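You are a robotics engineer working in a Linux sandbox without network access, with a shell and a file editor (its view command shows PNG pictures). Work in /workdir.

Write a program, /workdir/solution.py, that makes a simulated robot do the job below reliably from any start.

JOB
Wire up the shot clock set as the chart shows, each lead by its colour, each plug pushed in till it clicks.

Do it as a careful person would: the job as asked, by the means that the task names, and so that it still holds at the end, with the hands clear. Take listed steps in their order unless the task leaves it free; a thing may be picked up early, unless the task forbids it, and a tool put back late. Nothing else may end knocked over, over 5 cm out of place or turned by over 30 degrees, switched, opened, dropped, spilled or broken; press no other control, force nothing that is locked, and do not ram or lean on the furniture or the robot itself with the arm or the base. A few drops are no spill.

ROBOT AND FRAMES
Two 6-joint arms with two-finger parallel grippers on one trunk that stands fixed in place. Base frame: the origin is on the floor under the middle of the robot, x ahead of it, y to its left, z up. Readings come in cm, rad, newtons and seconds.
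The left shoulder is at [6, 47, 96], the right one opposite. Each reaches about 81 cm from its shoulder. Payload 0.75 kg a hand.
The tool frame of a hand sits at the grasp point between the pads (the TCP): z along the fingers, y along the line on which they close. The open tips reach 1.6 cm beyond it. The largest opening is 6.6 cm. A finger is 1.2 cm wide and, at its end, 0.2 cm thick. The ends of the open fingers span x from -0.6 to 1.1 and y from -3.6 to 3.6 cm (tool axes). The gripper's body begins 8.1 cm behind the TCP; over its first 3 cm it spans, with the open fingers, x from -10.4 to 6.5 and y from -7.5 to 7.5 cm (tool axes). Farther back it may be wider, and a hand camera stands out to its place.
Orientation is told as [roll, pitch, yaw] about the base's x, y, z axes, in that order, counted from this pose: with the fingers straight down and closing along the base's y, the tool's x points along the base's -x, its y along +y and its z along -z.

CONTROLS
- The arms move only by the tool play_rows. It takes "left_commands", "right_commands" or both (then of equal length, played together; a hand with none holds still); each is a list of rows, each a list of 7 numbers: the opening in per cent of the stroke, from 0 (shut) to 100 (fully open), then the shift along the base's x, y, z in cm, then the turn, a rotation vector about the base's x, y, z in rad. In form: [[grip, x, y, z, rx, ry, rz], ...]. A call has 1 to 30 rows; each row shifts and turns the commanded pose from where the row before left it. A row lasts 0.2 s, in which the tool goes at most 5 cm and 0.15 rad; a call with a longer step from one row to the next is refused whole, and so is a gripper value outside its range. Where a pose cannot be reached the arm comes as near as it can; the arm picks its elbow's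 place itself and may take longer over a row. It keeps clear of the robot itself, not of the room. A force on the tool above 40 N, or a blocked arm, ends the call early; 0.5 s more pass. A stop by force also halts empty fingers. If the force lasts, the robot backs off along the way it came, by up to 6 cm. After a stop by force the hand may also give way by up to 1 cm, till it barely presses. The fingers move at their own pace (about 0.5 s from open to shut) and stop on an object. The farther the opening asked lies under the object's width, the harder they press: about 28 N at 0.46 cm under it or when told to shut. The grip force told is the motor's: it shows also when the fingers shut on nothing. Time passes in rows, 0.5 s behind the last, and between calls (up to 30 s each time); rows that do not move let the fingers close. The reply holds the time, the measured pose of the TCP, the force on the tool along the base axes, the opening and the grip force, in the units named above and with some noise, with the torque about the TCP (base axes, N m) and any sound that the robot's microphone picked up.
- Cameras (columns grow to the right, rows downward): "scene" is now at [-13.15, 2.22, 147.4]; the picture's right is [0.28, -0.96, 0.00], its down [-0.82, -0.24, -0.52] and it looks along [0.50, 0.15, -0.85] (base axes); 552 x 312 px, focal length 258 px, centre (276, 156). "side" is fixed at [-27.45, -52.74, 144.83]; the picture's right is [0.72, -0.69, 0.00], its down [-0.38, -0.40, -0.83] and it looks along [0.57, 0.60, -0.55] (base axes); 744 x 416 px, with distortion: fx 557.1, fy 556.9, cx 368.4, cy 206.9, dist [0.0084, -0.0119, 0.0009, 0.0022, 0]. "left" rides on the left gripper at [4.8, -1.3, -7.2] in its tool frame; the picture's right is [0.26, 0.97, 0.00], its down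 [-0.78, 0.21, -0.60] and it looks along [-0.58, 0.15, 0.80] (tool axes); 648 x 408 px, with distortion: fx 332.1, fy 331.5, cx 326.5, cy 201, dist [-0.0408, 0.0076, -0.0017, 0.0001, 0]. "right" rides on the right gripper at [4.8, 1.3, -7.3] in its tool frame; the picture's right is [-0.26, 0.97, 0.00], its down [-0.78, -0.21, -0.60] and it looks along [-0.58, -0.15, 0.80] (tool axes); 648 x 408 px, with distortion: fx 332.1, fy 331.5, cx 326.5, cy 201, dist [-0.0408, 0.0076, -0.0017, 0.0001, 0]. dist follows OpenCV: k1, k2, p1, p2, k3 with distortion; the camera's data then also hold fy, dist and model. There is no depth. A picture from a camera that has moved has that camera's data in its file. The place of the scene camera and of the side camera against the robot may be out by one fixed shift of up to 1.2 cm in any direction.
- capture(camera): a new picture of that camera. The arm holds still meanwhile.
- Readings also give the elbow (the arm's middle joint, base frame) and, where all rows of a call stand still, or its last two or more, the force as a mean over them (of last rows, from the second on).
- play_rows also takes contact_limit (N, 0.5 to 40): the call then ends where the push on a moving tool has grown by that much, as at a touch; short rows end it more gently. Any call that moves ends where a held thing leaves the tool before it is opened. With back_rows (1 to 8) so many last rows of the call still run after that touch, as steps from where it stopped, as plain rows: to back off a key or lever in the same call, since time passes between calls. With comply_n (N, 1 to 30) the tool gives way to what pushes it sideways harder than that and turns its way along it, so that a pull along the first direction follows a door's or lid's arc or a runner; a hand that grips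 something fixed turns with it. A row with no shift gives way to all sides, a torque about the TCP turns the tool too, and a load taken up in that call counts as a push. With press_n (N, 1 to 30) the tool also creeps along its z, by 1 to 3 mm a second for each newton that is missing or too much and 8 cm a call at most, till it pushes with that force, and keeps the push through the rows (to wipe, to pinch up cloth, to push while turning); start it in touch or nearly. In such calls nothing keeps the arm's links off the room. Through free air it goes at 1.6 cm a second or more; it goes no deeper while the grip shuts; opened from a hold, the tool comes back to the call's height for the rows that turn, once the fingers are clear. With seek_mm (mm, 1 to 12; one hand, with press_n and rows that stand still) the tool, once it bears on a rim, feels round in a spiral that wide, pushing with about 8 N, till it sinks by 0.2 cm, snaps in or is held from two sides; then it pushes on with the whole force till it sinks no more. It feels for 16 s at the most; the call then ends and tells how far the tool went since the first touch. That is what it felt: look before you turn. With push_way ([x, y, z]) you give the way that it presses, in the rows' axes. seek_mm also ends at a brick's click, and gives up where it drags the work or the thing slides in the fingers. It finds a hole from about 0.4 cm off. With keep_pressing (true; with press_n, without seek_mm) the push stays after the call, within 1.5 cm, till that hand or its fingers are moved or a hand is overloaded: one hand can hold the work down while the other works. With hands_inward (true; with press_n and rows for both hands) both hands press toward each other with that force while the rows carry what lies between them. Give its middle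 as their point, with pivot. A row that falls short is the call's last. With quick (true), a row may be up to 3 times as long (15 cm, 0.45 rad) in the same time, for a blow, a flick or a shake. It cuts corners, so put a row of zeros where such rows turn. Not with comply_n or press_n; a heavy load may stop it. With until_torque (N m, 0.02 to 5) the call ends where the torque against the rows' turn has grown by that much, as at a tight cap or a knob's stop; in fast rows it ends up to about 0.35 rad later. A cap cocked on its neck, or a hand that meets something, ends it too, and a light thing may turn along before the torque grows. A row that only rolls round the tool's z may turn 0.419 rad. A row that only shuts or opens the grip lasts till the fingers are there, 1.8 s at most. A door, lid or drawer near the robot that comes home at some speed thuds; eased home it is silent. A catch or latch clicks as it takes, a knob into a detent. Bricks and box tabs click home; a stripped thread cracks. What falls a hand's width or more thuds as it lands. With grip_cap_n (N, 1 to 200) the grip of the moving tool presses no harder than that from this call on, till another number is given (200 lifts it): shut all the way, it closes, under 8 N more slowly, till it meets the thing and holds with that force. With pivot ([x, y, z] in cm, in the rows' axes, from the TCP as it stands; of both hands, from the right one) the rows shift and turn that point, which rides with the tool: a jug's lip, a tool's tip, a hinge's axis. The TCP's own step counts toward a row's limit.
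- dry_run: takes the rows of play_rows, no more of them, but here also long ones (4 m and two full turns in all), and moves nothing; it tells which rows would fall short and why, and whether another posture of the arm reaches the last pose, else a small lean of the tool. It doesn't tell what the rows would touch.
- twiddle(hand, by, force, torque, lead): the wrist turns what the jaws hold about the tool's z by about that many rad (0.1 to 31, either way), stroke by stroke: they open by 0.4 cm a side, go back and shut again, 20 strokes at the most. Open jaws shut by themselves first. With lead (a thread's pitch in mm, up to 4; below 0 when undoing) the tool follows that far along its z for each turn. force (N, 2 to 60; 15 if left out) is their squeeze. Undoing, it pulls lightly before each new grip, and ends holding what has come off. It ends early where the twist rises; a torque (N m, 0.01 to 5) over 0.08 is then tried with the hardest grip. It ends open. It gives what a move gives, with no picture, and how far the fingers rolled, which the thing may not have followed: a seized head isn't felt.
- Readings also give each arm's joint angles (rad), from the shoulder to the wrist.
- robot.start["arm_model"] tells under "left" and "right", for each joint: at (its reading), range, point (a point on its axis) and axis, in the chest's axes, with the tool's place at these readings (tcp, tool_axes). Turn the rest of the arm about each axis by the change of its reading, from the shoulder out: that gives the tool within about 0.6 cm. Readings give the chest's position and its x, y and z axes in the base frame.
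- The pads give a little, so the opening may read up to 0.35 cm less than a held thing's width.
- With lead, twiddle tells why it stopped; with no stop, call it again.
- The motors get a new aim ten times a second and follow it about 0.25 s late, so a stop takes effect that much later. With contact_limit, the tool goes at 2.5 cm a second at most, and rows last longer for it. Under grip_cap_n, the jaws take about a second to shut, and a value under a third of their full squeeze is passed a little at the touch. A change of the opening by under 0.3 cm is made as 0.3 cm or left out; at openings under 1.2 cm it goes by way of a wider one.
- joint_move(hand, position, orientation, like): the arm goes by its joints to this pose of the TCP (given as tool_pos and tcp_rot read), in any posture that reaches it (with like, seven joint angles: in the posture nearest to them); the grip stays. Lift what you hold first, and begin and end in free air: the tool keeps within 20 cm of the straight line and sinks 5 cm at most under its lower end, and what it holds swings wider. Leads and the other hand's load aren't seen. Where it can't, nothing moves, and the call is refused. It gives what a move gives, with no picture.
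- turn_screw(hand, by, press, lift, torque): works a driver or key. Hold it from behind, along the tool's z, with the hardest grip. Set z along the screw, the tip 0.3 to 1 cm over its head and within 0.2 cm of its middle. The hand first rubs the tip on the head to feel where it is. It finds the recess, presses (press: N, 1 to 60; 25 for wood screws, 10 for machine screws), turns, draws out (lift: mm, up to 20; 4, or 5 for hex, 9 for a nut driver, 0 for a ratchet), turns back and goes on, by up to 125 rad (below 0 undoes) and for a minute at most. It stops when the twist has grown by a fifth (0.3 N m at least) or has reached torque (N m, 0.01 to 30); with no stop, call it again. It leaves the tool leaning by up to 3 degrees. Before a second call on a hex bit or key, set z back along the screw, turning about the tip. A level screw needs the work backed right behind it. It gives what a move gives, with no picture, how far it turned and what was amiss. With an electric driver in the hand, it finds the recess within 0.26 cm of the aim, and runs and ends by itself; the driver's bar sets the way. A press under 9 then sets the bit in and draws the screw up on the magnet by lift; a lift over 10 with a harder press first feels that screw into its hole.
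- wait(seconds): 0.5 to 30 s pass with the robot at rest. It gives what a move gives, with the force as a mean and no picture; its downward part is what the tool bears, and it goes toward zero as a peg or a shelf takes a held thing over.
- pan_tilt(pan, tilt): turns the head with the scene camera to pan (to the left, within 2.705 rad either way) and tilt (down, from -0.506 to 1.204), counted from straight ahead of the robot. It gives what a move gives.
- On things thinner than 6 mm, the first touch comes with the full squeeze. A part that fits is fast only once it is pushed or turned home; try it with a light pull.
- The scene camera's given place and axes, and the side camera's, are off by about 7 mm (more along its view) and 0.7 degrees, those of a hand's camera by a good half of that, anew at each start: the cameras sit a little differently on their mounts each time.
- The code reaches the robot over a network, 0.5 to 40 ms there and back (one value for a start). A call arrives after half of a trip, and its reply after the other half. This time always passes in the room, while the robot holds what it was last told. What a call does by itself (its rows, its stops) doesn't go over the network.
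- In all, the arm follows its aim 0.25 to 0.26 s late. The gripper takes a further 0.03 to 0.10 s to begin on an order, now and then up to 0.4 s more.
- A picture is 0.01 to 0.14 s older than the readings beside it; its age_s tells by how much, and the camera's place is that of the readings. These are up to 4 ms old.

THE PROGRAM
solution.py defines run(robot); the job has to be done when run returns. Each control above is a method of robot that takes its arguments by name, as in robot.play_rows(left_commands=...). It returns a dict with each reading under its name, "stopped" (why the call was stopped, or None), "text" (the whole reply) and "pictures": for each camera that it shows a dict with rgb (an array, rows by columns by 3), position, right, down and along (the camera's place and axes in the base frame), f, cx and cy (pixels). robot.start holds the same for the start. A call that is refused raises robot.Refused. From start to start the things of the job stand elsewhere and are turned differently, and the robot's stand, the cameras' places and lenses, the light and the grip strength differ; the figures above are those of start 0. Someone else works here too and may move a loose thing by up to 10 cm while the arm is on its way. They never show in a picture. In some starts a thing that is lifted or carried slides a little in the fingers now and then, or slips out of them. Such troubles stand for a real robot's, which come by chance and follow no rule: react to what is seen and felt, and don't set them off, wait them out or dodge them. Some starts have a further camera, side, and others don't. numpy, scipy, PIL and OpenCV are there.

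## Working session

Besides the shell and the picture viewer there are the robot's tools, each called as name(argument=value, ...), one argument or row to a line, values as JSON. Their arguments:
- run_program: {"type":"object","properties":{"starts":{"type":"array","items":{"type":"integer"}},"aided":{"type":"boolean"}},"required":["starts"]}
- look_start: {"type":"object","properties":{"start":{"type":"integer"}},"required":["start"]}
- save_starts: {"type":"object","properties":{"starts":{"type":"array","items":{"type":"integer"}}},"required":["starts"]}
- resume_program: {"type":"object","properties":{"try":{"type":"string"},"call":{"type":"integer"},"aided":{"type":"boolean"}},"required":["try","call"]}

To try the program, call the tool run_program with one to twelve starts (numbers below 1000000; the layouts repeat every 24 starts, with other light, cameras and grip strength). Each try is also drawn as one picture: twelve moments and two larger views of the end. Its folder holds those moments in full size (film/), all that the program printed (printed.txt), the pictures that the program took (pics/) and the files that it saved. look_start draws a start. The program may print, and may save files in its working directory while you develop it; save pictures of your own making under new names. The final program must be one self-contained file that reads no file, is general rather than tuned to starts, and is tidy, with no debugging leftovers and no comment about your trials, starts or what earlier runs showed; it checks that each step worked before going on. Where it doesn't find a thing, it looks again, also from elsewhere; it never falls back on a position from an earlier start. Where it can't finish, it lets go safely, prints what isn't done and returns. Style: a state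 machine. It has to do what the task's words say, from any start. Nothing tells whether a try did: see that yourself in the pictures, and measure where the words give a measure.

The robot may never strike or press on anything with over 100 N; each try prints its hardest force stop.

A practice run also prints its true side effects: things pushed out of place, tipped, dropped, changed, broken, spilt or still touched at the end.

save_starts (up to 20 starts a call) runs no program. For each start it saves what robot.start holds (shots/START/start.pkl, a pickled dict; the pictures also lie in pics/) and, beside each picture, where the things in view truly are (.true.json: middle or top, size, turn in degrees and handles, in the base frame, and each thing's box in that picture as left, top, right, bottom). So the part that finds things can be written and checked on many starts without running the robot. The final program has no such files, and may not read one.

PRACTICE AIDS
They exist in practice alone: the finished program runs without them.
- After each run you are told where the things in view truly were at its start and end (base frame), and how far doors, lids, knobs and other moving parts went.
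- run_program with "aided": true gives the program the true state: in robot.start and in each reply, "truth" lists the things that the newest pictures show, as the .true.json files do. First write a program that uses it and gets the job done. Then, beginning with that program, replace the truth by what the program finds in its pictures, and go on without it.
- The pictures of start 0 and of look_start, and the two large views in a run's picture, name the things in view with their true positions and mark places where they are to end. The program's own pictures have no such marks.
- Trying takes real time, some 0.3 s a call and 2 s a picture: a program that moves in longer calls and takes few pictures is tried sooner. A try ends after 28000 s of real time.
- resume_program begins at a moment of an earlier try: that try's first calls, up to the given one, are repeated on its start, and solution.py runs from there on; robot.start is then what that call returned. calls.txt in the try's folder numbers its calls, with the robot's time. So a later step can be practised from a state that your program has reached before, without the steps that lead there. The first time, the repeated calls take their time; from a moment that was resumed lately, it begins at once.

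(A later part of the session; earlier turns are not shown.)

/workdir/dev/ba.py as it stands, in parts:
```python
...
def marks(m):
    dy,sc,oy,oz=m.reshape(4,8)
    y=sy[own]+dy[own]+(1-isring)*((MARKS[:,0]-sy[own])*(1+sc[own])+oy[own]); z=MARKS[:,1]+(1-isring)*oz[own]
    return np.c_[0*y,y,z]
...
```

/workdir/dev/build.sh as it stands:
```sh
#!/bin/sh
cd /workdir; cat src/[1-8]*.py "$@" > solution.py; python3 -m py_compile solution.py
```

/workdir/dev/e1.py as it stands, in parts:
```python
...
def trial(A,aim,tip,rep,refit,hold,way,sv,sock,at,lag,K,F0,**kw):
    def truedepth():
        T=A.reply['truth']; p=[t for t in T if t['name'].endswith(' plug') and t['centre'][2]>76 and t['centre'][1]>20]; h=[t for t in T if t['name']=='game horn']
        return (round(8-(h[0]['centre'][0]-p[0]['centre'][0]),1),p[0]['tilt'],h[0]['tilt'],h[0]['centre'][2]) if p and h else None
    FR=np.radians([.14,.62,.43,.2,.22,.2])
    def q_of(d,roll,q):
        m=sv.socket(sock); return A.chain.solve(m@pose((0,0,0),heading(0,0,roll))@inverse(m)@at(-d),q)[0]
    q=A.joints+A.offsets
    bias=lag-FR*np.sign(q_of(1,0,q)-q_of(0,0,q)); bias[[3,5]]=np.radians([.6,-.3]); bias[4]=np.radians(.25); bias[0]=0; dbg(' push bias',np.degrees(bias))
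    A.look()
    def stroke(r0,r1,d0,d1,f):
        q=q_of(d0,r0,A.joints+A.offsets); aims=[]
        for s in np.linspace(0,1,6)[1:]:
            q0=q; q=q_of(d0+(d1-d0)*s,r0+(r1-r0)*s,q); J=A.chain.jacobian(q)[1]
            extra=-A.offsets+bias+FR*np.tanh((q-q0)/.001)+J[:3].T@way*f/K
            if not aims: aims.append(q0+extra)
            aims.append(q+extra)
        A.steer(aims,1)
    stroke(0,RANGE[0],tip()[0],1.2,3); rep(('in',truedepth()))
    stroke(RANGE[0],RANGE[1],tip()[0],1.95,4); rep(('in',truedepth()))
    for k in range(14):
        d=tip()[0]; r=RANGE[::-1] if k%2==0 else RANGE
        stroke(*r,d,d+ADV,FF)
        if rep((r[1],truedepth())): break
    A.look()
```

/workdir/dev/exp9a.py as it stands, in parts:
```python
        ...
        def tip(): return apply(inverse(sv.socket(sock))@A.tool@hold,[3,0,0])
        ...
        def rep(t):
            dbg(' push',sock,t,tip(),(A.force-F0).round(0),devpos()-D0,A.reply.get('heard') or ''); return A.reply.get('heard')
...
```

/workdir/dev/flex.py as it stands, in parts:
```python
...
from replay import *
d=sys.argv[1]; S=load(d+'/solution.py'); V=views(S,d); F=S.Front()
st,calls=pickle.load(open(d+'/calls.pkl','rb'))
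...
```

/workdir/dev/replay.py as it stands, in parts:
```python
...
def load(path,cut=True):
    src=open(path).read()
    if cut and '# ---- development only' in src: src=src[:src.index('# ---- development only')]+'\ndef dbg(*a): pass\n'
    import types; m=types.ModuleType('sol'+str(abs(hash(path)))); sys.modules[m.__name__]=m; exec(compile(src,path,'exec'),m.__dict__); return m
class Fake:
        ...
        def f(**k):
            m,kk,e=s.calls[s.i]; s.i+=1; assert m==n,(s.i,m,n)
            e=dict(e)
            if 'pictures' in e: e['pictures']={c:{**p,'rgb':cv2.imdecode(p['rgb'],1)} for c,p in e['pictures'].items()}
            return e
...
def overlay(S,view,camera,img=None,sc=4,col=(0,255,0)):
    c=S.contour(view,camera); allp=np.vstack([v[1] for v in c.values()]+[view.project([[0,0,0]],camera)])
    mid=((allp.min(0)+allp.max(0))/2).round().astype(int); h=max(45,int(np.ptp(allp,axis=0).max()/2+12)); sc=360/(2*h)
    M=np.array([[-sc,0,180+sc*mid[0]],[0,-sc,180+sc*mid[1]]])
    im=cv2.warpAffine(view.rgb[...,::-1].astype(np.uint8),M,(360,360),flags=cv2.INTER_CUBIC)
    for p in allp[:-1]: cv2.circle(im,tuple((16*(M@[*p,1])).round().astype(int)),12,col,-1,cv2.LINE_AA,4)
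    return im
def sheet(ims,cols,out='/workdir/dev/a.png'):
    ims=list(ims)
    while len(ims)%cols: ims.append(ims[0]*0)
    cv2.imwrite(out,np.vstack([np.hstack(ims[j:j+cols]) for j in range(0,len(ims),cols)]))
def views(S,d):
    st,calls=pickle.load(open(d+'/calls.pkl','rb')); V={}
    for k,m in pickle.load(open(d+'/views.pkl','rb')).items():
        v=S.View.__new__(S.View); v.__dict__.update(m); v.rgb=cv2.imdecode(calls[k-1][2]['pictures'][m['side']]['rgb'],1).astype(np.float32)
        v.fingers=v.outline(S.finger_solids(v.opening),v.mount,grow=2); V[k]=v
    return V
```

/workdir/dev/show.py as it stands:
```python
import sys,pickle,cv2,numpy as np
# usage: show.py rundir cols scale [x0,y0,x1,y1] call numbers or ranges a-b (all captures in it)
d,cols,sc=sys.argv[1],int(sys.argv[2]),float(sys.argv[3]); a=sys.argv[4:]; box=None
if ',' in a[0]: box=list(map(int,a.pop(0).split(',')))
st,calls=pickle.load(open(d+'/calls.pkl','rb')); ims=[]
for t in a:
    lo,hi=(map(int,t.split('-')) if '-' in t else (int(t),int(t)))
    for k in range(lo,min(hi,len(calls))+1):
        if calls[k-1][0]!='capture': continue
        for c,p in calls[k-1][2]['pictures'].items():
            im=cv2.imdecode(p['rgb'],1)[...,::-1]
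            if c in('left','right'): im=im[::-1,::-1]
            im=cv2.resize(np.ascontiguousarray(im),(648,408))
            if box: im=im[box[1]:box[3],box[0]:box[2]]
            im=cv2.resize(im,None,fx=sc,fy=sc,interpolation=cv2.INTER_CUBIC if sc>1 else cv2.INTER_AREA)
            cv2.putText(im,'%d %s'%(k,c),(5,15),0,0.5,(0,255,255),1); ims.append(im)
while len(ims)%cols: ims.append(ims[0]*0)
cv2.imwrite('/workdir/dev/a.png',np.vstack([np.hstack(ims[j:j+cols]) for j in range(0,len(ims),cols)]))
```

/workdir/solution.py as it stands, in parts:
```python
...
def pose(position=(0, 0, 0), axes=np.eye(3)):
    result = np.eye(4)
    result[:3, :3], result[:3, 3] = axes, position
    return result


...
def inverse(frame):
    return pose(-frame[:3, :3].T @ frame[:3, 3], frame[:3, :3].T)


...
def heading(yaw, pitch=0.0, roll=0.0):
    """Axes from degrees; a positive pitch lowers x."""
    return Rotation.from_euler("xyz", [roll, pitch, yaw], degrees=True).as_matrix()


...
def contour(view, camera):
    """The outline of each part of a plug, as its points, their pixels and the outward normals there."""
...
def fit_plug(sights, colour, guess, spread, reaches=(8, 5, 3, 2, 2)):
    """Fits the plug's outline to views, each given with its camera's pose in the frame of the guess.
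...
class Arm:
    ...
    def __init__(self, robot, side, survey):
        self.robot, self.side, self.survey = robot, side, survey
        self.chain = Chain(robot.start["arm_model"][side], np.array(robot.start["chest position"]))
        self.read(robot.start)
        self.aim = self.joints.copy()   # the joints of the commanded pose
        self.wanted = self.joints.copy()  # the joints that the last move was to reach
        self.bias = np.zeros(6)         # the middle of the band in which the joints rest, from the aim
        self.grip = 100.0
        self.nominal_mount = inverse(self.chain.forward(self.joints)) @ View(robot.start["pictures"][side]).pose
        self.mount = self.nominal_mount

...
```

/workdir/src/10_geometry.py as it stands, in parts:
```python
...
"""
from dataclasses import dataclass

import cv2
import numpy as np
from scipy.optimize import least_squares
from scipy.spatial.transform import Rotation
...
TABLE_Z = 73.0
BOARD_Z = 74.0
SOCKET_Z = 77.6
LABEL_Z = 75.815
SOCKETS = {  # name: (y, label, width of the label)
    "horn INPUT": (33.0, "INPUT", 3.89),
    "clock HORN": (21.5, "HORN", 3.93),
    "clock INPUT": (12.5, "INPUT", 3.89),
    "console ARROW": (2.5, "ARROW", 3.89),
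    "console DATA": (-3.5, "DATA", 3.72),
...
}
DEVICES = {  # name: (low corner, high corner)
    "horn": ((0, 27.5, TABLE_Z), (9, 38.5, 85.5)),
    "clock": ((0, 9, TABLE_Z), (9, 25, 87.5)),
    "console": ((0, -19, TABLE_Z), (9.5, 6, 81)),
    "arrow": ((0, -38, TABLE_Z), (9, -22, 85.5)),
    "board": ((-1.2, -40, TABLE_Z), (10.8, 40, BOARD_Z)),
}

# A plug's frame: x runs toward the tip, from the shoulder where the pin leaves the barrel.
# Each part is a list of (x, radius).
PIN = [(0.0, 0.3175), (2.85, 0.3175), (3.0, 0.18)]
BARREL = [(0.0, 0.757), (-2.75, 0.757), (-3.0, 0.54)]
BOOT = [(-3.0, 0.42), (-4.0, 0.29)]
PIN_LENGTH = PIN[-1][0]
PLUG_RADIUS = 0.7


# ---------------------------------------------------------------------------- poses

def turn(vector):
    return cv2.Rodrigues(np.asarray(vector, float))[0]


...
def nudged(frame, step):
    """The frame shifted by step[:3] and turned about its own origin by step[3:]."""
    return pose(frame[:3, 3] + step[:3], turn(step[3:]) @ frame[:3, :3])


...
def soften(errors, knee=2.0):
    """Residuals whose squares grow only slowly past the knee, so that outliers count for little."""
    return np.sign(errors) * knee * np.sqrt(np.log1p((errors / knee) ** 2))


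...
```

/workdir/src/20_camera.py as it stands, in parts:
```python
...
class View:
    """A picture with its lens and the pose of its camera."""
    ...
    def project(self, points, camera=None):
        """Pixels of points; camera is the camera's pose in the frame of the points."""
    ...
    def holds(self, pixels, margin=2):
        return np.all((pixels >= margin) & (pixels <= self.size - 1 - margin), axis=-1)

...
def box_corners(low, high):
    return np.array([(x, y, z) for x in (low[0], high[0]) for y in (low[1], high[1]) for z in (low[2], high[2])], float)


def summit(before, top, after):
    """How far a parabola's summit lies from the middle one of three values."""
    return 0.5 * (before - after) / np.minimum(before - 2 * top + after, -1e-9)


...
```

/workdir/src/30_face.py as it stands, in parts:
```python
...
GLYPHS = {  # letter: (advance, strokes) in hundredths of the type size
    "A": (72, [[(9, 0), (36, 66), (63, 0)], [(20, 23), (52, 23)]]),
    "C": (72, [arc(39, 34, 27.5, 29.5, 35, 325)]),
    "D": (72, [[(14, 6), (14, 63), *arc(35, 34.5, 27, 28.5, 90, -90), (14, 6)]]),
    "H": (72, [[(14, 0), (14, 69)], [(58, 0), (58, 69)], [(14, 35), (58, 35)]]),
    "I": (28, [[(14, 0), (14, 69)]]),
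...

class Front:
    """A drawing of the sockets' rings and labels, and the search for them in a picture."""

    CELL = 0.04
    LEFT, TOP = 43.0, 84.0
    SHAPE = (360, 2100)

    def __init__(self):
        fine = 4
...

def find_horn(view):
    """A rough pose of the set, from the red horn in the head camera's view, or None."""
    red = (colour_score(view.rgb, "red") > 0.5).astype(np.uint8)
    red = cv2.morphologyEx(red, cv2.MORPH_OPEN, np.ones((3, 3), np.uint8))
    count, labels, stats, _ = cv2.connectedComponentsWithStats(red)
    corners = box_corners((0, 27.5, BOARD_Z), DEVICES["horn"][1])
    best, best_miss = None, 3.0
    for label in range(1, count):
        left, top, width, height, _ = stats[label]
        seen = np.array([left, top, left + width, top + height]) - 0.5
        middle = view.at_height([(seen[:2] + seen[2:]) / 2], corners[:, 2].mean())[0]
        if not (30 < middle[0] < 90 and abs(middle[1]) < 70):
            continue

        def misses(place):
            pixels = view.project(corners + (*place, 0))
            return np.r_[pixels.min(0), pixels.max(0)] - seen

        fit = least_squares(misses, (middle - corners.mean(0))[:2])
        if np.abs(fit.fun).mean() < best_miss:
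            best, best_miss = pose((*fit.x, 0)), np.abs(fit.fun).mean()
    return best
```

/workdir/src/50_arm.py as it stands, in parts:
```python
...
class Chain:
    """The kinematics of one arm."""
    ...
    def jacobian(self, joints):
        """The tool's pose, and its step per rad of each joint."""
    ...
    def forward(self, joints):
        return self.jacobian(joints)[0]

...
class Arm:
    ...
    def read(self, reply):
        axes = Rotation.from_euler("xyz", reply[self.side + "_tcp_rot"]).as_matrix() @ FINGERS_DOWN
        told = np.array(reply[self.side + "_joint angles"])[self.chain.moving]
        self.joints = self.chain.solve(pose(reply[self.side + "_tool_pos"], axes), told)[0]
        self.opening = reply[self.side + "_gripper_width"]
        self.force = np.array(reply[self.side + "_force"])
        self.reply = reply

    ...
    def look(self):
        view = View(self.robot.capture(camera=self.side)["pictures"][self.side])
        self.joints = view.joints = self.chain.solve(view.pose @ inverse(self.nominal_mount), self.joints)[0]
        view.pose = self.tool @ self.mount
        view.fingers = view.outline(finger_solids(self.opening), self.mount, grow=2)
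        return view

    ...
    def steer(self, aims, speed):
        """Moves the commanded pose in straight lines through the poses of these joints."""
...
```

```bash
cd /workdir && python3 - <<'E'
import pickle,numpy as np,sys
sys.path.insert(0,'dev')
from replay import *
st,calls=pickle.load(open('runs/021_start1/calls.pkl','rb'))
m=st['arm_model']['left']; print({k:m[k] for k in m if k not in('at','range','point','axis')})
print(calls[99][2]['text'][-500:]); print(calls[99][2].keys())
S=load('solution.py'); ims=[]
for d,ks in (('runs/009_start3',(41,47,53)),('runs/015_start1',(41,47,53,81,83,87,93))):
    V=views(S,d)
    for k in ks:
        v=V[k]; im=v.rgb[::-1,::-1,::-1].astype(np.uint8)[70:330,190:490] if v.side=='left' else v.rgb[::-1,::-1,::-1].astype(np.uint8)[70:330,160:460]
        ims.append(cv2.putText(np.ascontiguousarray(im),str(k),(5,15),0,.5,(0,255,255)))
sheet(ims,5)
E
```

```text
{'slides': [False, False, False, False, False, False, False], 'tcp': [35.47, 36.1, 7.76], 'tool_axes': [[-0.9999, 0.0022, 0.0134], [0.0023, 1.0, 0.0064], [-0.0134, 0.0064, -0.9999]]}
.6, 122.51]
right_tool_pos: [32.13, -30.14, 95.4]
right_tcp_rot: [0.0, -0.003, -0.028]
right_force: [-6.7, -3.5, -2.4]
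right_torque: [0.11, -0.25, 0.03]
right_gripper_width: 3.02
right_grip_force: 0.1
right_joint angles: [0.574, -0.093, 0.0, 2.04, -0.002, 1.192, 0.602]
right_elbow: [8.71, -45.3, 126.4]
left joints allow a turn about the tool's z of: [6.283, -0.349]
chest position: [-0.02, -0.01, 95.99]
chest axes: [[1.0, 0.0, 0.0], [0.0, 1.0, 0.0], [0.0, 0.0, 1.0]]
head pan, tilt: [0.101, 0.848]
dict_keys(['stopped', 'text', 'time_s', 'left_tool_pos', 'left_tcp_rot', 'left_force', 'left_torque', 'left_gripper_width', 'left_grip_force', 'left_joint angles', 'left_elbow', 'right_tool_pos', 'right_tcp_rot', 'right_force', 'right_torque', 'right_gripper_width', 'right_grip_force', 'right_joint angles', 'right_elbow', "left joints allow a turn about the tool's z of", 'chest position', 'chest axes', 'head pan, tilt', 'truth', 'pictures'])
```

View /workdir/dev/a.png

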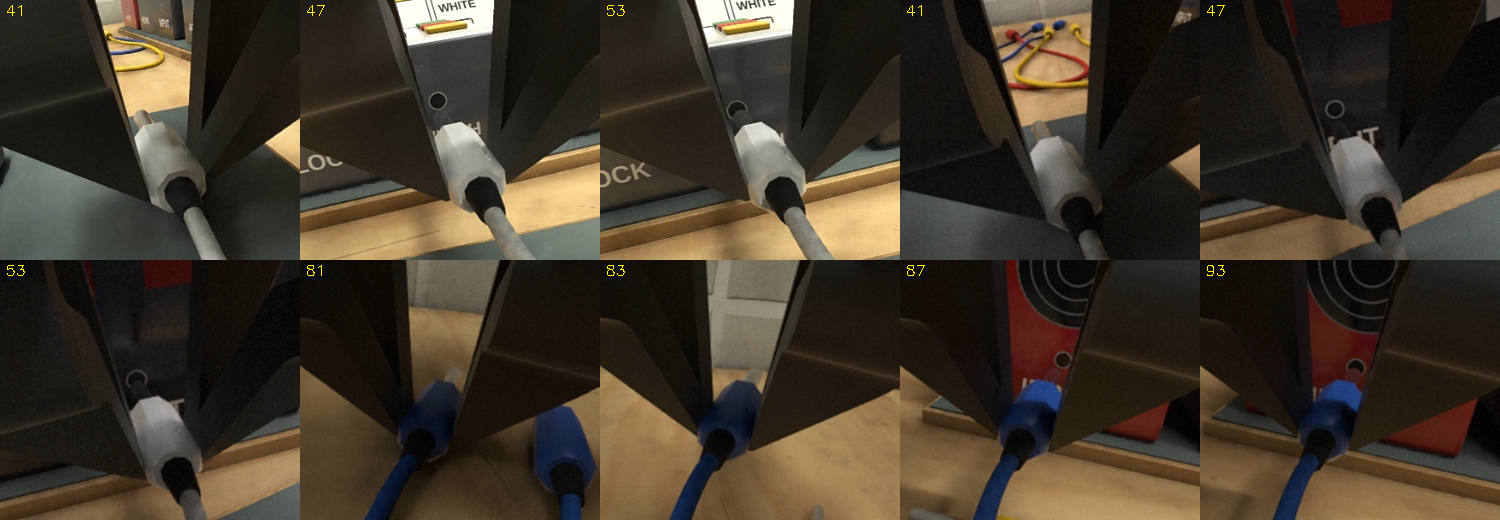

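```bash
cd /workdir && cat > dev/h1.py <<'E'
import pickle,numpy as np,sys
sys.path.insert(0,'dev')
from replay import *
S=load('solution.py'); ims=[]
HS=np.array([.3,.08,.3,.4,.1,.04])
def H(x,z,roll=180,p=-30): return S.pose((x,0,z),S.heading(180,p,roll))
for d,ks,c,h in (('runs/009_start3',(41,47),'white',H(-1.3,1.95)),('runs/015_start1',(81,83,87),'blue',H(-1.38,2.14)),('runs/009_start3',(127,133,139),'red',H(-1.3,2.1))):
    V=views(S,d)
    for k in ks:
        v=V[k]; f,q=S.fit_plug([(v,v.mount)],c,h,HS); print(k,f[:3,3],q,{n:len(x[0]) for n,x in S.contour(v,S.inverse(f)@v.mount).items()})
        v.rgb=255*(v.rgb/255)**.6
        ims.append(overlay(S,v,S.inverse(f)@v.mount))
sheet(ims,4)
E
python3 dev/h1.py
```

```text
41 [-1.23  0.01  1.92] 0.4 {'boot': 61, 'barrel': 45, 'pin': 24}
47 [-1.32  0.01  2.  ] 0.7045454545454546 {'boot': 61, 'barrel': 44, 'pin': 25}
81 [-1.36 -0.09  2.25] 0.4146341463414634 {'boot': 55, 'barrel': 41, 'pin': 10}
83 [-1.35 -0.    2.18] 0.07317073170731707 {'boot': 55, 'barrel': 41, 'pin': 19}
87 [-1.4   0.01  2.14] 0.7560975609756098 {'boot': 55, 'barrel': 41, 'pin': 19}
127 [-1.34  0.02  2.2 ] 0.8636363636363636 {'boot': 58, 'barrel': 44, 'pin': 22}
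133 [-1.31  0.01  2.11] 0.7045454545454546 {'boot': 58, 'barrel': 46, 'pin': 22}
139 [-1.35  0.01  2.17] 0.75 {'boot': 58, 'barrel': 44, 'pin': 23}
```

View /workdir/dev/a.png

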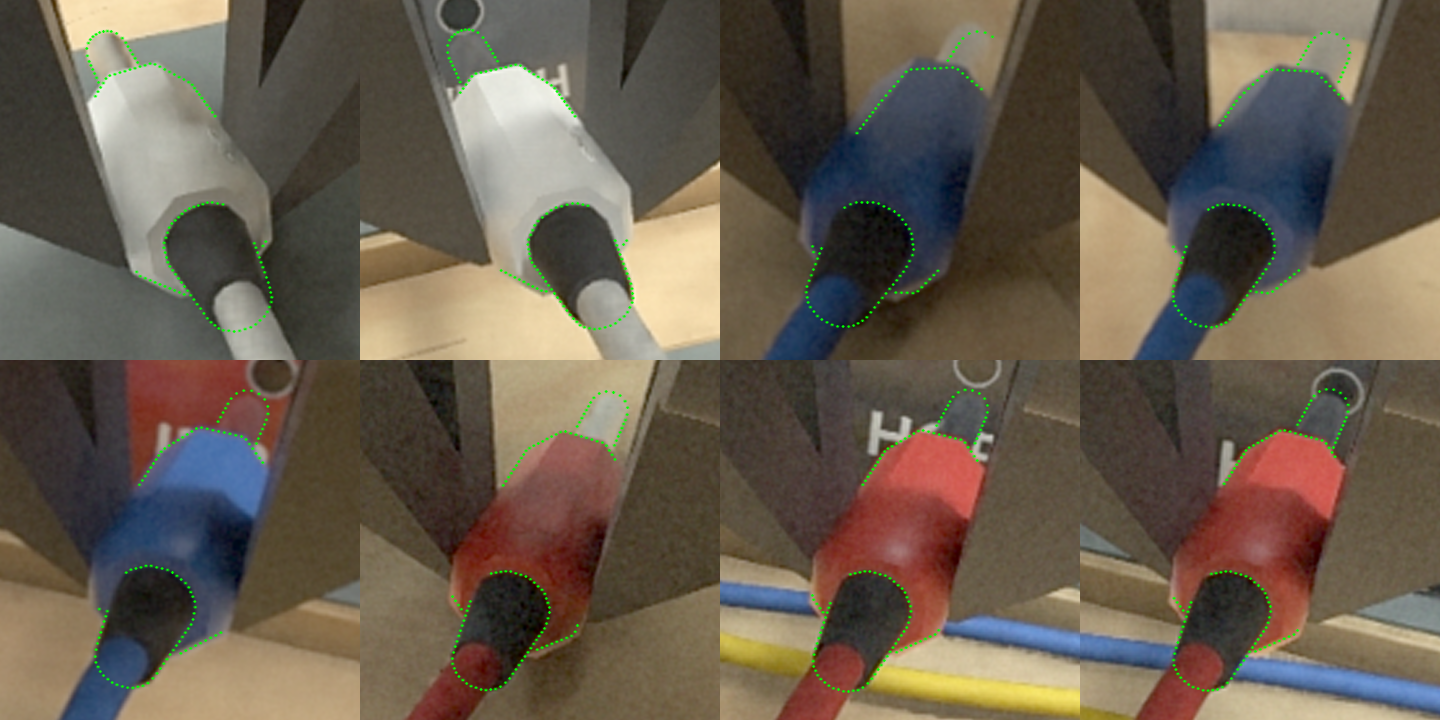

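```bash
cd /workdir && python3 - <<'E'
s=open('dev/e1.py').read()
s=s.replace("FF=9;","FF=10.5;")
s=s.replace("""        if rep((r[1],truedepth())): break
    A.look()
""","""        if rep((r[1],truedepth())): break
    A.look(); r0=r[1]
    for k in range(3):
        r1=35-r0; d=tip()[0]; stroke(r0,r1,d,d+.1,8); rep(('after',r1,truedepth(),A.opening,A.reply['left_torque'])); A.look(); r0=r1
    def pull(f):
        q=q_of(tip()[0]-.05,r0,A.joints+A.offsets); J=A.chain.jacobian(q)[1]
        A.steer([q-A.offsets+bias+FR*np.sign(q_of(2,r0,q)-q_of(3,r0,q))+J[:3].T@way*f/K],1); rep(('pull',f,truedepth()))
    for f in (0,-4,-8,-11,-14,-17): pull(f)
    for k in range(4):
        r1=35-r0; d=tip()[0]; stroke(r0,r1,d,d-.15,-9); rep(('twistout',r1,truedepth())); r0=r1
    A.look()
""")
open('dev/e1.py','w').write(s)
E
dev/build.sh dev/exp9a.py dev/e1.py dev/debug.py
```

```text
(no output)
```

resume_program(
  try="015_start1",
  call=95,
  aided=true,
)

```text
start 1: the program ran to its end; ended at 155 s after 30 calls; force stops 0; side effects: clock blue lead a is still touched; picture: runs/024_start1/film.png
truly, at the start (base frame, cm): blue lead middle [34.8, 27.3, 73.4]; blue plug middle [39.4, 43.6, 73.7], turned -48.0 degrees; blue plug middle [43.1, 42.1, 73.7], turned -115.0 degrees; red lead middle [36.9, 17.4, 73.5]; red plug middle [31.1, 33.0, 73.7], turned -167.0 degrees; red plug middle [34.8, 34.4, 74.2], turned 129.0 degrees; yellow lead middle [41.0, 16.2, 73.5]; yellow plug middle [40.5, 33.0, 73.7], turned 83.0 degrees; yellow plug middle [44.5, 32.8, 73.7], turned 101.0 degrees; white lead middle [36.9, -24.3, 74.3]; white plug middle [38.3, -9.1, 74.8], turned 8.0 degrees; hand switch middle [31.4, -10.1, 75.3], turned -82.0 degrees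; game horn middle [57.1, 32.3, 79.8], turned -92.0 degrees; shot clock middle [56.5, 16.4, 80.8], turned -92.0 degrees; game console middle [55.8, -7.1, 77.3], turned -92.0 degrees; hand switch board middle [36.5, -21.5, 73.5], turned -82.0 degrees
truly, at the end (base frame, cm): blue lead middle [37.3, 27.0, 74.0]; blue plug middle [51.9, 32.5, 77.6], turned 87.0 degrees; blue plug middle [43.1, 42.1, 73.7], turned -140.0 degrees; red lead middle [36.6, 17.1, 73.4]; red plug middle [29.5, 32.5, 73.7], turned -155.0 degrees; red plug middle [33.7, 33.8, 73.7], turned -71.0 degrees; yellow lead middle [40.9, 16.1, 73.5]; yellow plug middle [40.6, 32.9, 73.7], turned 173.0 degrees; yellow plug middle [44.5, 32.8, 73.7], turned 101.0 degrees; white lead middle [37.7, -27.5, 75.2]; white plug middle [49.8, -30.5, 77.6], turned -93.0 degrees; game horn middle [57.2, 32.3, 79.8], turned -92.0 degrees; shot clock middle [56.6, 16.3, 80.8], turned -92.0 degrees; hand switch board middle [36.5, -21.5, 73.5], turned -82.0 degrees; possession arrow middle [54.8, -30.7, 79.8], turned -92.0 degrees; hand switch middle [31.4, -10.1, 75.3], turned -82.0 degrees
```

```bash
cd /workdir && grep -E " push |HEARD|STOP" runs/024_start1/log.txt | tail -28 | cut -c1-250; python3 dev/show.py runs/024_start1 5 1.2 200,100,450,330 97-140
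```

```text
#94  push horn INPUT dock [-0.02  0.    0.05] [-1. -2.  1.] [0. 0. 0.] 
#95  push horn INPUT dock [ 0.48 -0.01  0.08] [-2. -2.  1.] [0. 0. 0.] 
#95  push bias [ 0.   -0.12 -0.69  0.6   0.25 -0.3 ]
#97  push horn INPUT ('in', (1.1, 90, 0, 79.8)) [ 1.18 -0.01  0.05] [-8.  1.  3.] [0. 0. 0.] 
#98  push horn INPUT ('in', (1.8, 90, 0, 79.8)) [ 1.83 -0.04  0.04] [-8.  2.  3.] [0. 0. 0.] 
#99  push horn INPUT (5, (1.9, 91, 0, 79.8)) [ 2.05 -0.02  0.03] [ 2. -9. -8.] [0.1 0.  0. ] 
#100  push horn INPUT (30, (2.1, 90, 0, 79.8)) [ 2.19 -0.05  0.04] [-10.   1.   1.] [0.1 0.  0. ] 
#101  push horn INPUT (5, (2.1, 91, 0, 79.8)) [ 2.36 -0.01  0.01] [ 2. -9. -8.] [0.2 0.  0. ] 
#102  push horn INPUT (30, (2.3, 90, 0, 79.8)) [ 2.51 -0.03  0.04] [-12.   3.   2.] [0.2 0.  0. ] 
#103  push horn INPUT (5, (2.4, 91, 0, 79.8)) [ 2.68 -0.    0.01] [ 3. -8. -5.] [0.2 0.  0. ] 
#104  push horn INPUT (30, (2.6, 91, 0, 79.8)) [ 2.8  -0.02  0.01] [-12.   2.   1.] [0.2 0.  0. ] 
#105  push horn INPUT (5, (2.6, 91, 0, 79.8)) [ 2.93 -0.01  0.02] [  5.  -8. -10.] [0.3 0.  0. ] 
#106  push horn INPUT (30, (2.7, 90, 0, 79.8)) [ 3.08 -0.01  0.02] [-12.   2.  -0.] [0.3 0.  0. ] 
#107 HEARD snap
#107  push horn INPUT (5, (2.9, 91, 0, 79.8)) [3.25 0.   0.04] [  4.  -8. -10.] [0.3 0.  0. ] snap
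#109  push horn INPUT ('after', 30, (3.0, 90, 0, 79.8), 1.34, [-0.38, 0.16, 0.02]) [ 3.35 -0.01  0.03] [-9.  2.  1.] [0.3 0.  0. ] 
#111  push horn INPUT ('after', 5, (2.9, 91, 0, 79.8), 1.34, [0.34, 0.19, 0.0]) [ 3.42  0.01 -0.02] [ 2. -8. -7.] [0.4 0.  0. ] 
#113  push horn INPUT ('after', 30, (3.0, 91, 0, 79.8), 1.34, [-0.41, 0.24, 0.08]) [ 3.42 -0.01  0.02] [-10.   2.   2.] [0.4 0.  0. ] 
#115  push horn INPUT ('pull', 0, (3.0, 91, 0, 79.8)) [ 3.41 -0.03  0.03] [12. -6. -7.] [0.4 0.  0. ] 
#116  push horn INPUT ('pull', -4, (3.0, 91, 0, 79.8)) [ 3.39 -0.03  0.04] [ 18.  -8. -10.] [0.4 0.  0. ] 
#117  push horn INPUT ('pull', -8, (3.0, 91, 0, 79.8)) [ 3.38 -0.03  0.04] [18. -4. -8.] [0.4 0.  0. ] 
#118  push horn INPUT ('pull', -11, (2.9, 91, 0, 79.8)) [ 3.36 -0.02  0.05] [24. -6. -8.] [0.4 0.  0. ] 
#119  push horn INPUT ('pull', -14, (3.0, 91, 0, 79.8)) [ 3.34 -0.02  0.05] [29. -9. -7.] [0.3 0.  0. ] 
#120  push horn INPUT ('pull', -17, (3.0, 91, 0, 79.8)) [ 3.24 -0.02  0.05] [28. -5. -6.] [0.2 0.  0. ] 
#121  push horn INPUT ('twistout', 5, (2.9, 91, 0, 79.8)) [ 3.11 -0.05  0.06] [ 24.  -7. -13.] [0.2 0.  0. ] 
#122  push horn INPUT ('twistout', 30, (2.8, 91, 0, 79.8)) [ 3.04 -0.03  0.05] [9. 1. 2.] [0.2 0.  0. ] 
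#123  push horn INPUT ('twistout', 5, (2.7, 91, 0, 79.8)) [2.91 0.01 0.01] [25. -9. -9.] [0.2 0.  0. ] 
#124  push horn INPUT ('twistout', 30, (2.7, 90, 0, 79.8)) [ 2.85 -0.01  0.03] [11.  1. -0.] [0.1 0.  0. ] 
```

View /workdir/dev/a.png

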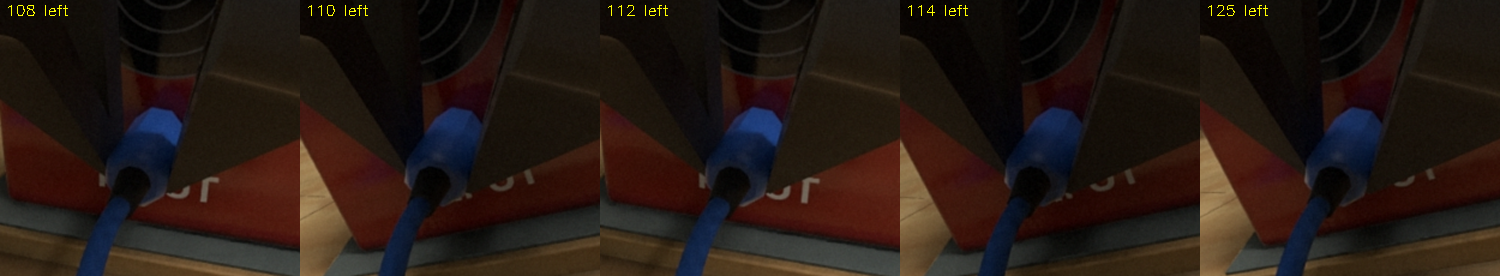

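```bash
cd /workdir && mkdir -p old && cp -r src old/src_v1 && python3 - <<'E'
s=open('src/10_geometry.py').read()
s=s.replace('''from dataclasses import dataclass

import cv2
import numpy as np
from scipy.optimize''','''from collections import Counter
from dataclasses import dataclass
from itertools import product

import cv2
import numpy as np
from scipy.linalg import block_diag
from scipy.optimize''')
s=s.replace('''DEVICES = {  # name: (low corner, high corner)
    "horn": ((0, 27.5, TABLE_Z), (9, 38.5, 85.5)),
    "clock": ((0, 9, TABLE_Z), (9, 25, 87.5)),
    "console": ((0, -19, TABLE_Z), (9.5, 6, 81)),
    "arrow": ((0, -38, TABLE_Z), (9, -22, 85.5)),
    "board": ((-1.2, -40, TABLE_Z), (10.8, 40, BOARD_Z)),
}
''','''DEVICES = {  # name: (low corner, high corner)
    "horn": ((0, 27.5, BOARD_Z), (9, 38.5, 85.5)),
    "clock": ((0, 9, BOARD_Z), (9, 25, 87.5)),
    "console": ((0, -19, BOARD_Z), (9.5, 6, 81)),
    "arrow": ((0, -38, BOARD_Z), (9, -22, 85.5)),
}
BOARD = ((-1.2, -40, TABLE_Z), (10.8, 40, BOARD_Z))
CHART = ((13, -35, TABLE_Z), (35, 25, 108))
WIRING = {  # socket: colour of its lead, in the order of the work
    "console SWITCH": "white",
    "arrow INPUT": "yellow",
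    "console CLOCK": "blue",
    "console ARROW": "yellow",
    "clock INPUT": "blue",
    "horn INPUT": "red",
    "clock HORN": "red",
}
''')
s=s.replace('''PLUG_RADIUS = 0.7

''','''PLUG_RADIUS = 0.7


def device_of(socket):
    return socket.split()[0]

''')
open('src/10_geometry.py','w').write(s)
s=open('src/30_face.py').read()
head=s[:s.index('class Front:')]; tail=s[s.index('def find_horn'):]
mid='''class Label:
    """A drawing of one socket's ring and word, and the search for its marks in a picture."""

    CELL = 0.04
    SHAPE = (120, 140)

    def __init__(self, socket):
        middle, word, width = SOCKETS[socket]
        self.device = device_of(socket)
        self.corner = np.array([middle + 2.8, LABEL_Z + 3.0])
        self.whole = (middle, LABEL_Z + 0.65, 2.2, 1.7)  # a mark is (y, z, half width, half height)
        self.marks = [(middle, SOCKET_Z, 0.6, 0.6)]
        fine = 4
        cell = self.CELL / fine
        canvas = np.zeros(np.multiply(self.SHAPE, fine), np.uint8)

        def cells(y, z):
            return (self.corner - np.stack([y, z], -1)) / cell + (fine - 1) / 2

        def stroke(y, z, thickness):
            line = np.round(16 * cells(y, z)).astype(np.int32)
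            cv2.polylines(canvas, [line], False, 255, round(thickness / cell), cv2.LINE_AA, 4)

        advances = [GLYPHS[letter][0] - 7.4 * (word[i:i + 2] in ("AT", "TA")) for i, letter in enumerate(word)]
        size, left = width / sum(advances), middle + 0.02 + width / 2
        for letter, advance in zip(word, advances):
            for line in map(np.array, GLYPHS[letter][1]):
                stroke(left - size * line[:, 0], LABEL_Z + size * (line[:, 1] - 34.5), 13 * size)
            self.marks.append((left - size * advance / 2, LABEL_Z, 0.55, 0.7))
            left -= size * advance
        top, foot = (round(cells(middle, LABEL_Z + size * height)[1]) for height in (35, -35))
        canvas[:top] = canvas[foot:] = 0
        angles = np.linspace(0, 2 * np.pi, 41)
        stroke(middle + 0.41 * np.cos(angles), SOCKET_Z + 0.41 * np.sin(angles), 0.07)
        drawing = cv2.resize(canvas, self.SHAPE[::-1], interpolation=cv2.INTER_AREA).astype(np.float32)
        self.drawings = {blur: cv2.GaussianBlur(drawing, (0, 0), blur) for blur in (1.0, 1.5, 2.5)}

    def match(self, view, camera, hidden, mark, reach, blur):
        """How well a mark fits within reach, and at which pixel; camera is in the device's frame."""
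        y, z = mark[:2]
        if camera[0, 3] > -3 or not view.holds(view.project((0, y, z), camera), -30 * reach):
            return 0.0, None
        wide, high, more = (int(length / self.CELL) for length in (*mark[2:], reach))
        rim = 7
        rows, columns = np.mgrid[-high - more - rim:high + more + rim + 1, -wide - more - rim:wide + more + rim + 1]
        grid = np.stack([0 * rows, y - self.CELL * columns, z - self.CELL * rows], -1)
        pixels = view.project(grid, camera).astype(np.float32)
        flat = cv2.remap(view.light, pixels, None, cv2.INTER_CUBIC, borderMode=cv2.BORDER_REPLICATE)
        shown = cv2.remap((~hidden).view(np.uint8), pixels, None, cv2.INTER_NEAREST)[rim:-rim, rim:-rim]
        strokes = cv2.morphologyEx(cv2.GaussianBlur(flat, (0, 0), 0.7), cv2.MORPH_TOPHAT, np.ones((11, 11), np.uint8))
        strokes = strokes[rim:-rim, rim:-rim] * shown
        if strokes.max() < 7:
            return 0.0, None
        strokes += np.random.default_rng(0).random(strokes.shape, np.float32)
        if blur > 2:
            strokes = cv2.GaussianBlur(strokes, (0, 0), blur)
        patch = cv2.getRectSubPix(self.drawings[blur], (2 * wide + 1, 2 * high + 1), tuple((self.corner - (y, z)) / self.CELL))
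        fits = cv2.matchTemplate(strokes, patch, cv2.TM_CCOEFF_NORMED)
        i, j = np.unravel_index(fits.argmax(), fits.shape)
        if not (0 < i < 2 * more and 0 < j < 2 * more) or shown[i:i + 2 * high, j:j + 2 * wide].mean() < 0.7:
            return 0.0, None
        across = j - more + summit(*fits[i, j - 1:j + 2])
        down = i - more + summit(*fits[i - 1:i + 2, j])
        return fits[i, j], view.project((0, y - across * self.CELL, z - down * self.CELL), camera)


class Survey:
    """A Kalman filter for the set's pose, the shifts of its devices and the offsets of the arms' joints."""

    SET = slice(0, 6)
    JOINTS = {"left": slice(6, 12), "right": slice(12, 18)}
    SHIFTS = {device: slice(18 + 3 * i, 21 + 3 * i) for i, device in enumerate(DEVICES)}
    SET_SPREAD = np.array([2.0, 2.5, 0.15, 0.004, 0.012, 0.06])
    JOINT_SPREAD = np.tile(np.radians([0.8, 0.7, 0.6, 2.5, 2.0, 2.5]), 2)
    SHIFT_SPREAD = np.tile([0.01, 0.01, 0.001], len(DEVICES))
    DRIFT = np.r_[0.01, 0.01, 0.002, 0.00005, 0.0002, 0.0002, JOINT_SPREAD / 40, SHIFT_SPREAD / 5]
    PLAY = np.repeat([0.06, 0.005], 3)  # of the hand, anew in each view

    def __init__(self):
        self.labels = {socket: Label(socket) for socket in SOCKETS}
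        self.restart((0.0, 0.0))

    def restart(self, place):
        """Forgets all, and takes a rough place of the set."""
        self.state = np.r_[place, np.zeros(len(self.DRIFT) - 2)]
        self.covariance = np.diag(np.r_[self.SET_SPREAD, self.JOINT_SPREAD, self.SHIFT_SPREAD] ** 2)

    def doubt(self, part, spread):
        """Allows that a part of the state has changed by about that much."""
        self.covariance[part, part] += np.diag(np.square(spread))

    def frame(self, device=None, state=None):
        """The set's frame, or that frame as a device has carried it along."""
        state = self.state if state is None else state
        frame = pose(state[:3] + (0, 0, SOCKET_Z), turn(state[3:6])) @ pose((0, 0, -SOCKET_Z))
        if device is None:
            return frame
        x, y, yaw = state[self.SHIFTS[device]]
        middle = np.mean(DEVICES[device], axis=0)
        return frame @ pose(middle + (x, y, 0), turn((0, 0, yaw))) @ pose(-middle)

    def socket(self, name):
        """The pose of a plug that is fully in that socket."""
        return self.frame(device_of(name)) @ pose((0, SOCKETS[name][0], SOCKET_Z))

    def observe(self, arm, view, hidden, widely=False):
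        """Learns from the labels in a hand camera's view and corrects its pose. Counts the marks seen by socket."""
        prior = np.r_[self.state, np.zeros(6)]
        root = np.linalg.cholesky(block_diag(self.covariance + np.diag(self.DRIFT ** 2), np.diag(self.PLAY ** 2)))

        def eye(state):
            return nudged(arm.chain.forward(view.joints + state[self.JOINTS[arm.side]]), state[-6:]) @ arm.mount

        def cameras(step):
            state = prior + root @ step
            camera = eye(state)
            return {device: inverse(self.frame(device, state)) @ camera for device in DEVICES}

        def solve(sightings, noise, step):
            devices, points, pixels = (np.array(column) for column in zip(*[
                (device_of(socket), (0, *mark[:2]), pixel) for socket, mark, pixel in sightings]))

            def misses(trial):
                seen = np.zeros_like(pixels)
                for device, camera in cameras(trial).items():
                    seen[devices == device] = view.project(points[devices == device], camera)
                return (seen - pixels).ravel() / noise

            base = misses(step)
            slope = np.transpose([misses(step + nudge) - base for nudge in 1e-3 * np.eye(len(step))]) / 1e-3
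            fit = least_squares(lambda trial: np.r_[soften(base + slope @ (trial - step)), trial], step)
            close = np.linalg.norm(misses(fit.x).reshape(-1, 2), axis=1) < 3
            return fit.x, fit.jac, Counter(sighting[0] for sighting, good in zip(sightings, close) if good)

        def refine(step):
            for reach, blur, least, noise in ((0.5, 1.5, 0.6, 1.2), (0.3, 1.0, 0.7, 0.5), (0.2, 1.0, 0.7, 0.3)):
                camera = cameras(step)
                sightings = [(socket, mark, pixel) for socket, label in self.labels.items() for mark in label.marks
                             for fit, pixel in [label.match(view, camera[label.device], hidden, mark, reach, blur)]
                             if fit > least]
                if not sightings:
                    return step, None, Counter()
                step, slope, seen = solve(sightings, noise, step)
            return step, slope, seen

        still = np.zeros(len(prior))
        step, slope, seen = refine(still)
        if widely:
            camera = cameras(still)
            words = [(*label.match(view, camera[label.device], hidden, label.whole, 4.5, 2.5), socket)
                     for socket, label in self.labels.items() if seen[socket] < 3]
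            for fit, pixel, socket in sorted(words, key=lambda word: -word[0])[:3]:
                if fit > 0.45 and seen[socket] < 3:
                    other = refine(solve([(socket, self.labels[socket].whole, pixel)], 0.5, still)[0])
                    if other[2].total() >= max(5, seen.total() + 3):
                        step, slope, seen = other
        if seen.total() < (5 if widely else 1):
            return Counter()
        state = prior + root @ step
        self.state = state[:-6]
        self.covariance = (root @ np.linalg.solve(slope.T @ slope, root.T))[:-6, :-6]
        view.pose = eye(state)
        return seen


'''
tail=tail.replace('"""A rough pose of the set, from the red horn in the head camera\'s view, or None."""','"""The rough place of the set, from the red horn in a view from afar, or None."""').replace('box_corners((0, 27.5, BOARD_Z), DEVICES["horn"][1])','box_corners(*DEVICES["horn"])').replace('best, best_miss = pose((*fit.x, 0)),','best, best_miss = fit.x,')
open('src/30_face.py','w').write(head+mid+tail)
s=open('src/20_camera.py').read()
s=s.replace('''np.float32)
        axes = np.array''','''np.float32)
        self.light = self.rgb[..., 1:].mean(2)
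        axes = np.array''')
open('src/20_camera.py','w').write(s)
E
cat > dev/s1.py <<'E'
import pickle,numpy as np,sys,time,glob
sys.path.insert(0,'dev')
from replay import *
open('/tmp/s.py','w').write(''.join(open(f).read() for f in sorted(glob.glob('src/[1-5]*.py')))+'\n# ---- development only')
S=load('/tmp/s.py')
for d in sys.argv[1:]:
    st,calls=pickle.load(open(d+'/calls.pkl','rb')); V=views(S,d); sv=S.Survey()
    sc=[c for c in calls if c[0]=='capture' and c[1]['camera']=='scene'][0][2]['pictures']['scene']
    sv.restart(S.find_horn(S.View({**sc,'rgb':cv2.imdecode(sc['rgb'],1)})))
    class A: pass
    for i,(k,v) in enumerate(V.items()):
        if i<2: continue
        v.light=v.rgb[...,1:].mean(2); a=A(); a.side=v.side; a.mount=v.mount; a.chain=S.Chain(st['arm_model'][v.side],np.array(st['chest position']))
        if i>=10 and (v.pose[0,2]<.6): continue
        t=time.time(); seen=sv.observe(a,v,v.fingers,widely=i<10)
        print(k,v.side,'%.1fs'%(time.time()-t),' '.join('%s:%d'%(s.split()[1][:3],n) for s,n in seen.items()),'|',sv.state[:3],np.degrees(sv.state[3:6]),np.degrees(sv.state[sv.JOINTS[v.side]]).round(1),'old',v.frame[:2,3])
E
python3 dev/s1.py runs/015_start1 runs/015_start9
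```

```text
10 left 0.2s INP:6 | [53.08  0.6  -0.02] [-0.04 -0.21  1.09] [-0.2 -0.1 -0.1 -1.5  0.7  0.6] old [54.98  0.3 ]
12 left 0.2s HOR:5 INP:6 ARR:5 | [52.2  0.8 -0. ] [ 0.04 -0.64 -0.63] [-0.4  0.   0.1 -2.1  0.5 -0.5] old [53.38  0.6 ]
14 left 0.4s HOR:2 INP:4 ARR:6 DAT:4 | [52.14  0.66 -0.  ] [ 0.07 -0.85 -1.01] [-0.4  0.   0.1 -2.2  0.3 -1. ] old [53.08  0.89]
16 left 0.2s INP:6 INP:2 | [52.16  0.66  0.02] [ 0.09 -0.85 -0.95] [-0.4  0.1 -0.1 -2.1  0.5 -1. ] old [53.28  0.7 ]
19 right 0.2s CLO:5 SWI:6 | [51.58  0.04  0.04] [ 0.09 -0.87 -1.74] [ 0.3  0.4  0.  -0.3 -1.  -2.4] old [53.32  0.79]
21 right 0.2s DAT:5 CLO:6 SWI:5 | [51.25 -0.27  0.04] [ 0.06 -0.97 -2.14] [-0.1  0.   0.   0.5 -0.1 -2.8] old [52.78  0.15]
23 right 0.4s ARR:6 DAT:5 CLO:6 INP:1 | [51.25 -0.27  0.04] [ 0.07 -1.07 -2.14] [-0.1 -0.   0.1  0.5 -0.1 -2.7] old [52.59 -0.19]
25 right 0.2s INP:6 | [51.25 -0.29  0.05] [ 0.04 -1.12 -2.1 ] [-0.1 -0.1  0.2  0.4 -0.3 -2.7] old [52.72 -0.18]
47 right 0.1s SWI:1 INP:2 | [51.2  -0.33  0.05] [ 0.04 -1.14 -2.17] [-0.  -0.1  0.3  0.4 -0.2 -2.6] old [52.74 -0.24]
50 right 0.1s INP:2 | [51.18 -0.35  0.04] [ 0.04 -1.17 -2.2 ] [-0.  -0.1  0.3  0.5 -0.2 -2.5] old [52.74 -0.24]
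53 right 0.1s INP:1 | [51.18 -0.35  0.04] [ 0.05 -1.17 -2.2 ] [-0.  -0.1  0.3  0.5 -0.2 -2.5] old [52.74 -0.24]
59 right 0.0s  | [51.18 -0.35  0.04] [ 0.05 -1.17 -2.2 ] [-0.  -0.1  0.3  0.5 -0.2 -2.5] old [52.74 -0.24]
62 right 0.1s INP:1 | [51.17 -0.36  0.04] [ 0.03 -1.17 -2.19] [ 0.  -0.2  0.4  0.4 -0.2 -2.5] old [52.74 -0.24]
64 right 0.1s SWI:4 INP:2 | [51.14 -0.39  0.04] [ 0.02 -1.18 -2.22] [ 0.  -0.2  0.4  0.5 -0.2 -2.4] old [52.74 -0.24]
87 left 0.1s INP:1 HOR:5 | [51.15 -0.4   0.05] [ 0.03 -1.18 -2.22] [ 0.8  0.1 -0.1 -2.1  0.5 -1. ] old [52.6  -0.44]
90 left 0.1s INP:1 HOR:5 | [51.15 -0.4   0.06] [ 0.03 -1.18 -2.22] [ 0.9  0.1 -0.1 -2.2  0.5 -1. ] old [52.62 -0.42]
93 left 0.1s INP:1 HOR:5 | [51.15 -0.41  0.06] [ 0.04 -1.18 -2.22] [ 0.9  0.1 -0.1 -2.2  0.5 -1. ] old [52.64 -0.41]
100 left 0.0s  | [51.15 -0.41  0.06] [ 0.04 -1.18 -2.22] [ 0.9  0.1 -0.1 -2.2  0.5 -1. ] old [52.65 -0.41]
103 left 0.0s  | [51.15 -0.41  0.06] [ 0.04 -1.18 -2.22] [ 0.9  0.1 -0.1 -2.2  0.5 -1. ] old [52.65 -0.41]
105 left 0.1s HOR:5 | [51.16 -0.41  0.07] [ 0.04 -1.16 -2.23] [ 0.9  0.1 -0.1 -2.2  0.5 -1. ] old [52.65 -0.41]
10 left 0.2s INP:6 HOR:3 | [51.62  4.08 -0.01] [-0.03 -0.28  0.48] [-0.   0.1 -0.  -0.3  1.2  0.4] old [53.42  1.94]
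12 left 0.2s HOR:5 INP:6 ARR:6 | [50.51  3.91 -0.02] [-0.08 -0.59 -1.78] [-0.3  0.2 -0.  -0.4  1.4 -1.9] old [52.53  3.23]
14 left 0.5s INP:1 INP:4 ARR:6 DAT:4 | [50.45  3.84 -0.03] [-0.08 -0.72 -2.06] [-0.3  0.2  0.  -0.5  1.2 -2.1] old [51.99  3.37]
16 left 0.1s INP:6 INP:3 | [50.45  3.86 -0.03] [-0.06 -0.75 -2.02] [-0.3  0.2  0.  -0.5  1.2 -2.1] old [52.52  3.78]
19 right 0.4s CLO:5 SWI:6 | [50.16  3.52 -0.03] [-0.04 -0.78 -2.47] [ 0.6  0.1 -0.  -0.6  0.3 -3. ] old [52.84  4.36]
21 right 0.2s DAT:4 CLO:6 SWI:6 | [50.34  3.71 -0.04] [-0.03 -0.83 -2.23] [ 0.5  0.1  0.1 -0.7 -0.2 -3.5] old [52.41  3.79]
23 right 0.5s ARR:6 DAT:5 CLO:6 | [50.32  3.7  -0.03] [-0.03 -0.84 -2.27] [ 0.5  0.1  0.1 -0.6 -0.1 -3.4] old [52.37  3.78]
25 right 0.1s CLO:3 INP:6 | [50.35  3.71 -0.04] [-0.03 -0.88 -2.23] [ 0.5  0.1  0.1 -0.7 -0.2 -3.4] old [52.32  3.75]
47 right 0.1s SWI:2 INP:1 | [50.36  3.72 -0.04] [-0.02 -0.89 -2.2 ] [ 0.5  0.1  0.1 -0.7 -0.3 -3.4] old [52.22  3.64]
50 right 0.1s SWI:1 | [50.36  3.71 -0.05] [-0.02 -0.89 -2.21] [ 0.5  0.1  0.1 -0.7 -0.3 -3.4] old [52.22  3.64]
53 right 0.0s  | [50.36  3.71 -0.05] [-0.02 -0.89 -2.21] [ 0.5  0.1  0.1 -0.7 -0.3 -3.4] old [52.22  3.64]
59 right 0.1s INP:1 | [50.32  3.68 -0.06] [-0.01 -0.88 -2.26] [ 0.5  0.1  0.2 -0.7 -0.3 -3.3] old [52.22  3.64]
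62 right 0.1s INP:1 | [50.31  3.66 -0.06] [-0.02 -0.88 -2.27] [ 0.6  0.1  0.3 -0.7 -0.3 -3.3] old [52.22  3.64]
64 right 0.1s SWI:6 INP:2 | [50.3   3.66 -0.05] [-0.03 -0.85 -2.27] [ 0.6  0.1  0.3 -0.7 -0.3 -3.3] old [52.22  3.64]
87 left 0.1s HOR:5 | [50.32  3.65 -0.04] [-0.02 -0.87 -2.29] [-0.1  0.3 -0.1 -0.5  1.2 -2.1] old [52.14  3.52]
90 left 0.1s HOR:5 | [50.32  3.65 -0.04] [-0.02 -0.88 -2.28] [-0.1  0.3 -0.1 -0.5  1.2 -2.1] old [52.07  3.58]
93 left 0.1s INP:1 HOR:5 | [50.3   3.65 -0.04] [-0.02 -0.89 -2.26] [-0.1  0.3 -0.1 -0.5  1.2 -2.1] old [52.07  3.62]
101 left 0.1s HOR:1 | [50.28  3.67 -0.05] [-0.03 -0.87 -2.24] [-0.1  0.3  0.  -0.5  1.2 -2. ] old [52.07  3.64]
104 left 0.1s HOR:1 | [50.27  3.68 -0.05] [-0.03 -0.87 -2.23] [-0.1  0.2  0.  -0.5  1.2 -2. ] old [52.07  3.64]
106 left 0.1s HOR:5 | [50.27  3.68 -0.05] [-0.03 -0.86 -2.22] [-0.1  0.2  0.  -0.5  1.2 -2. ] old [52.07  3.64]
```

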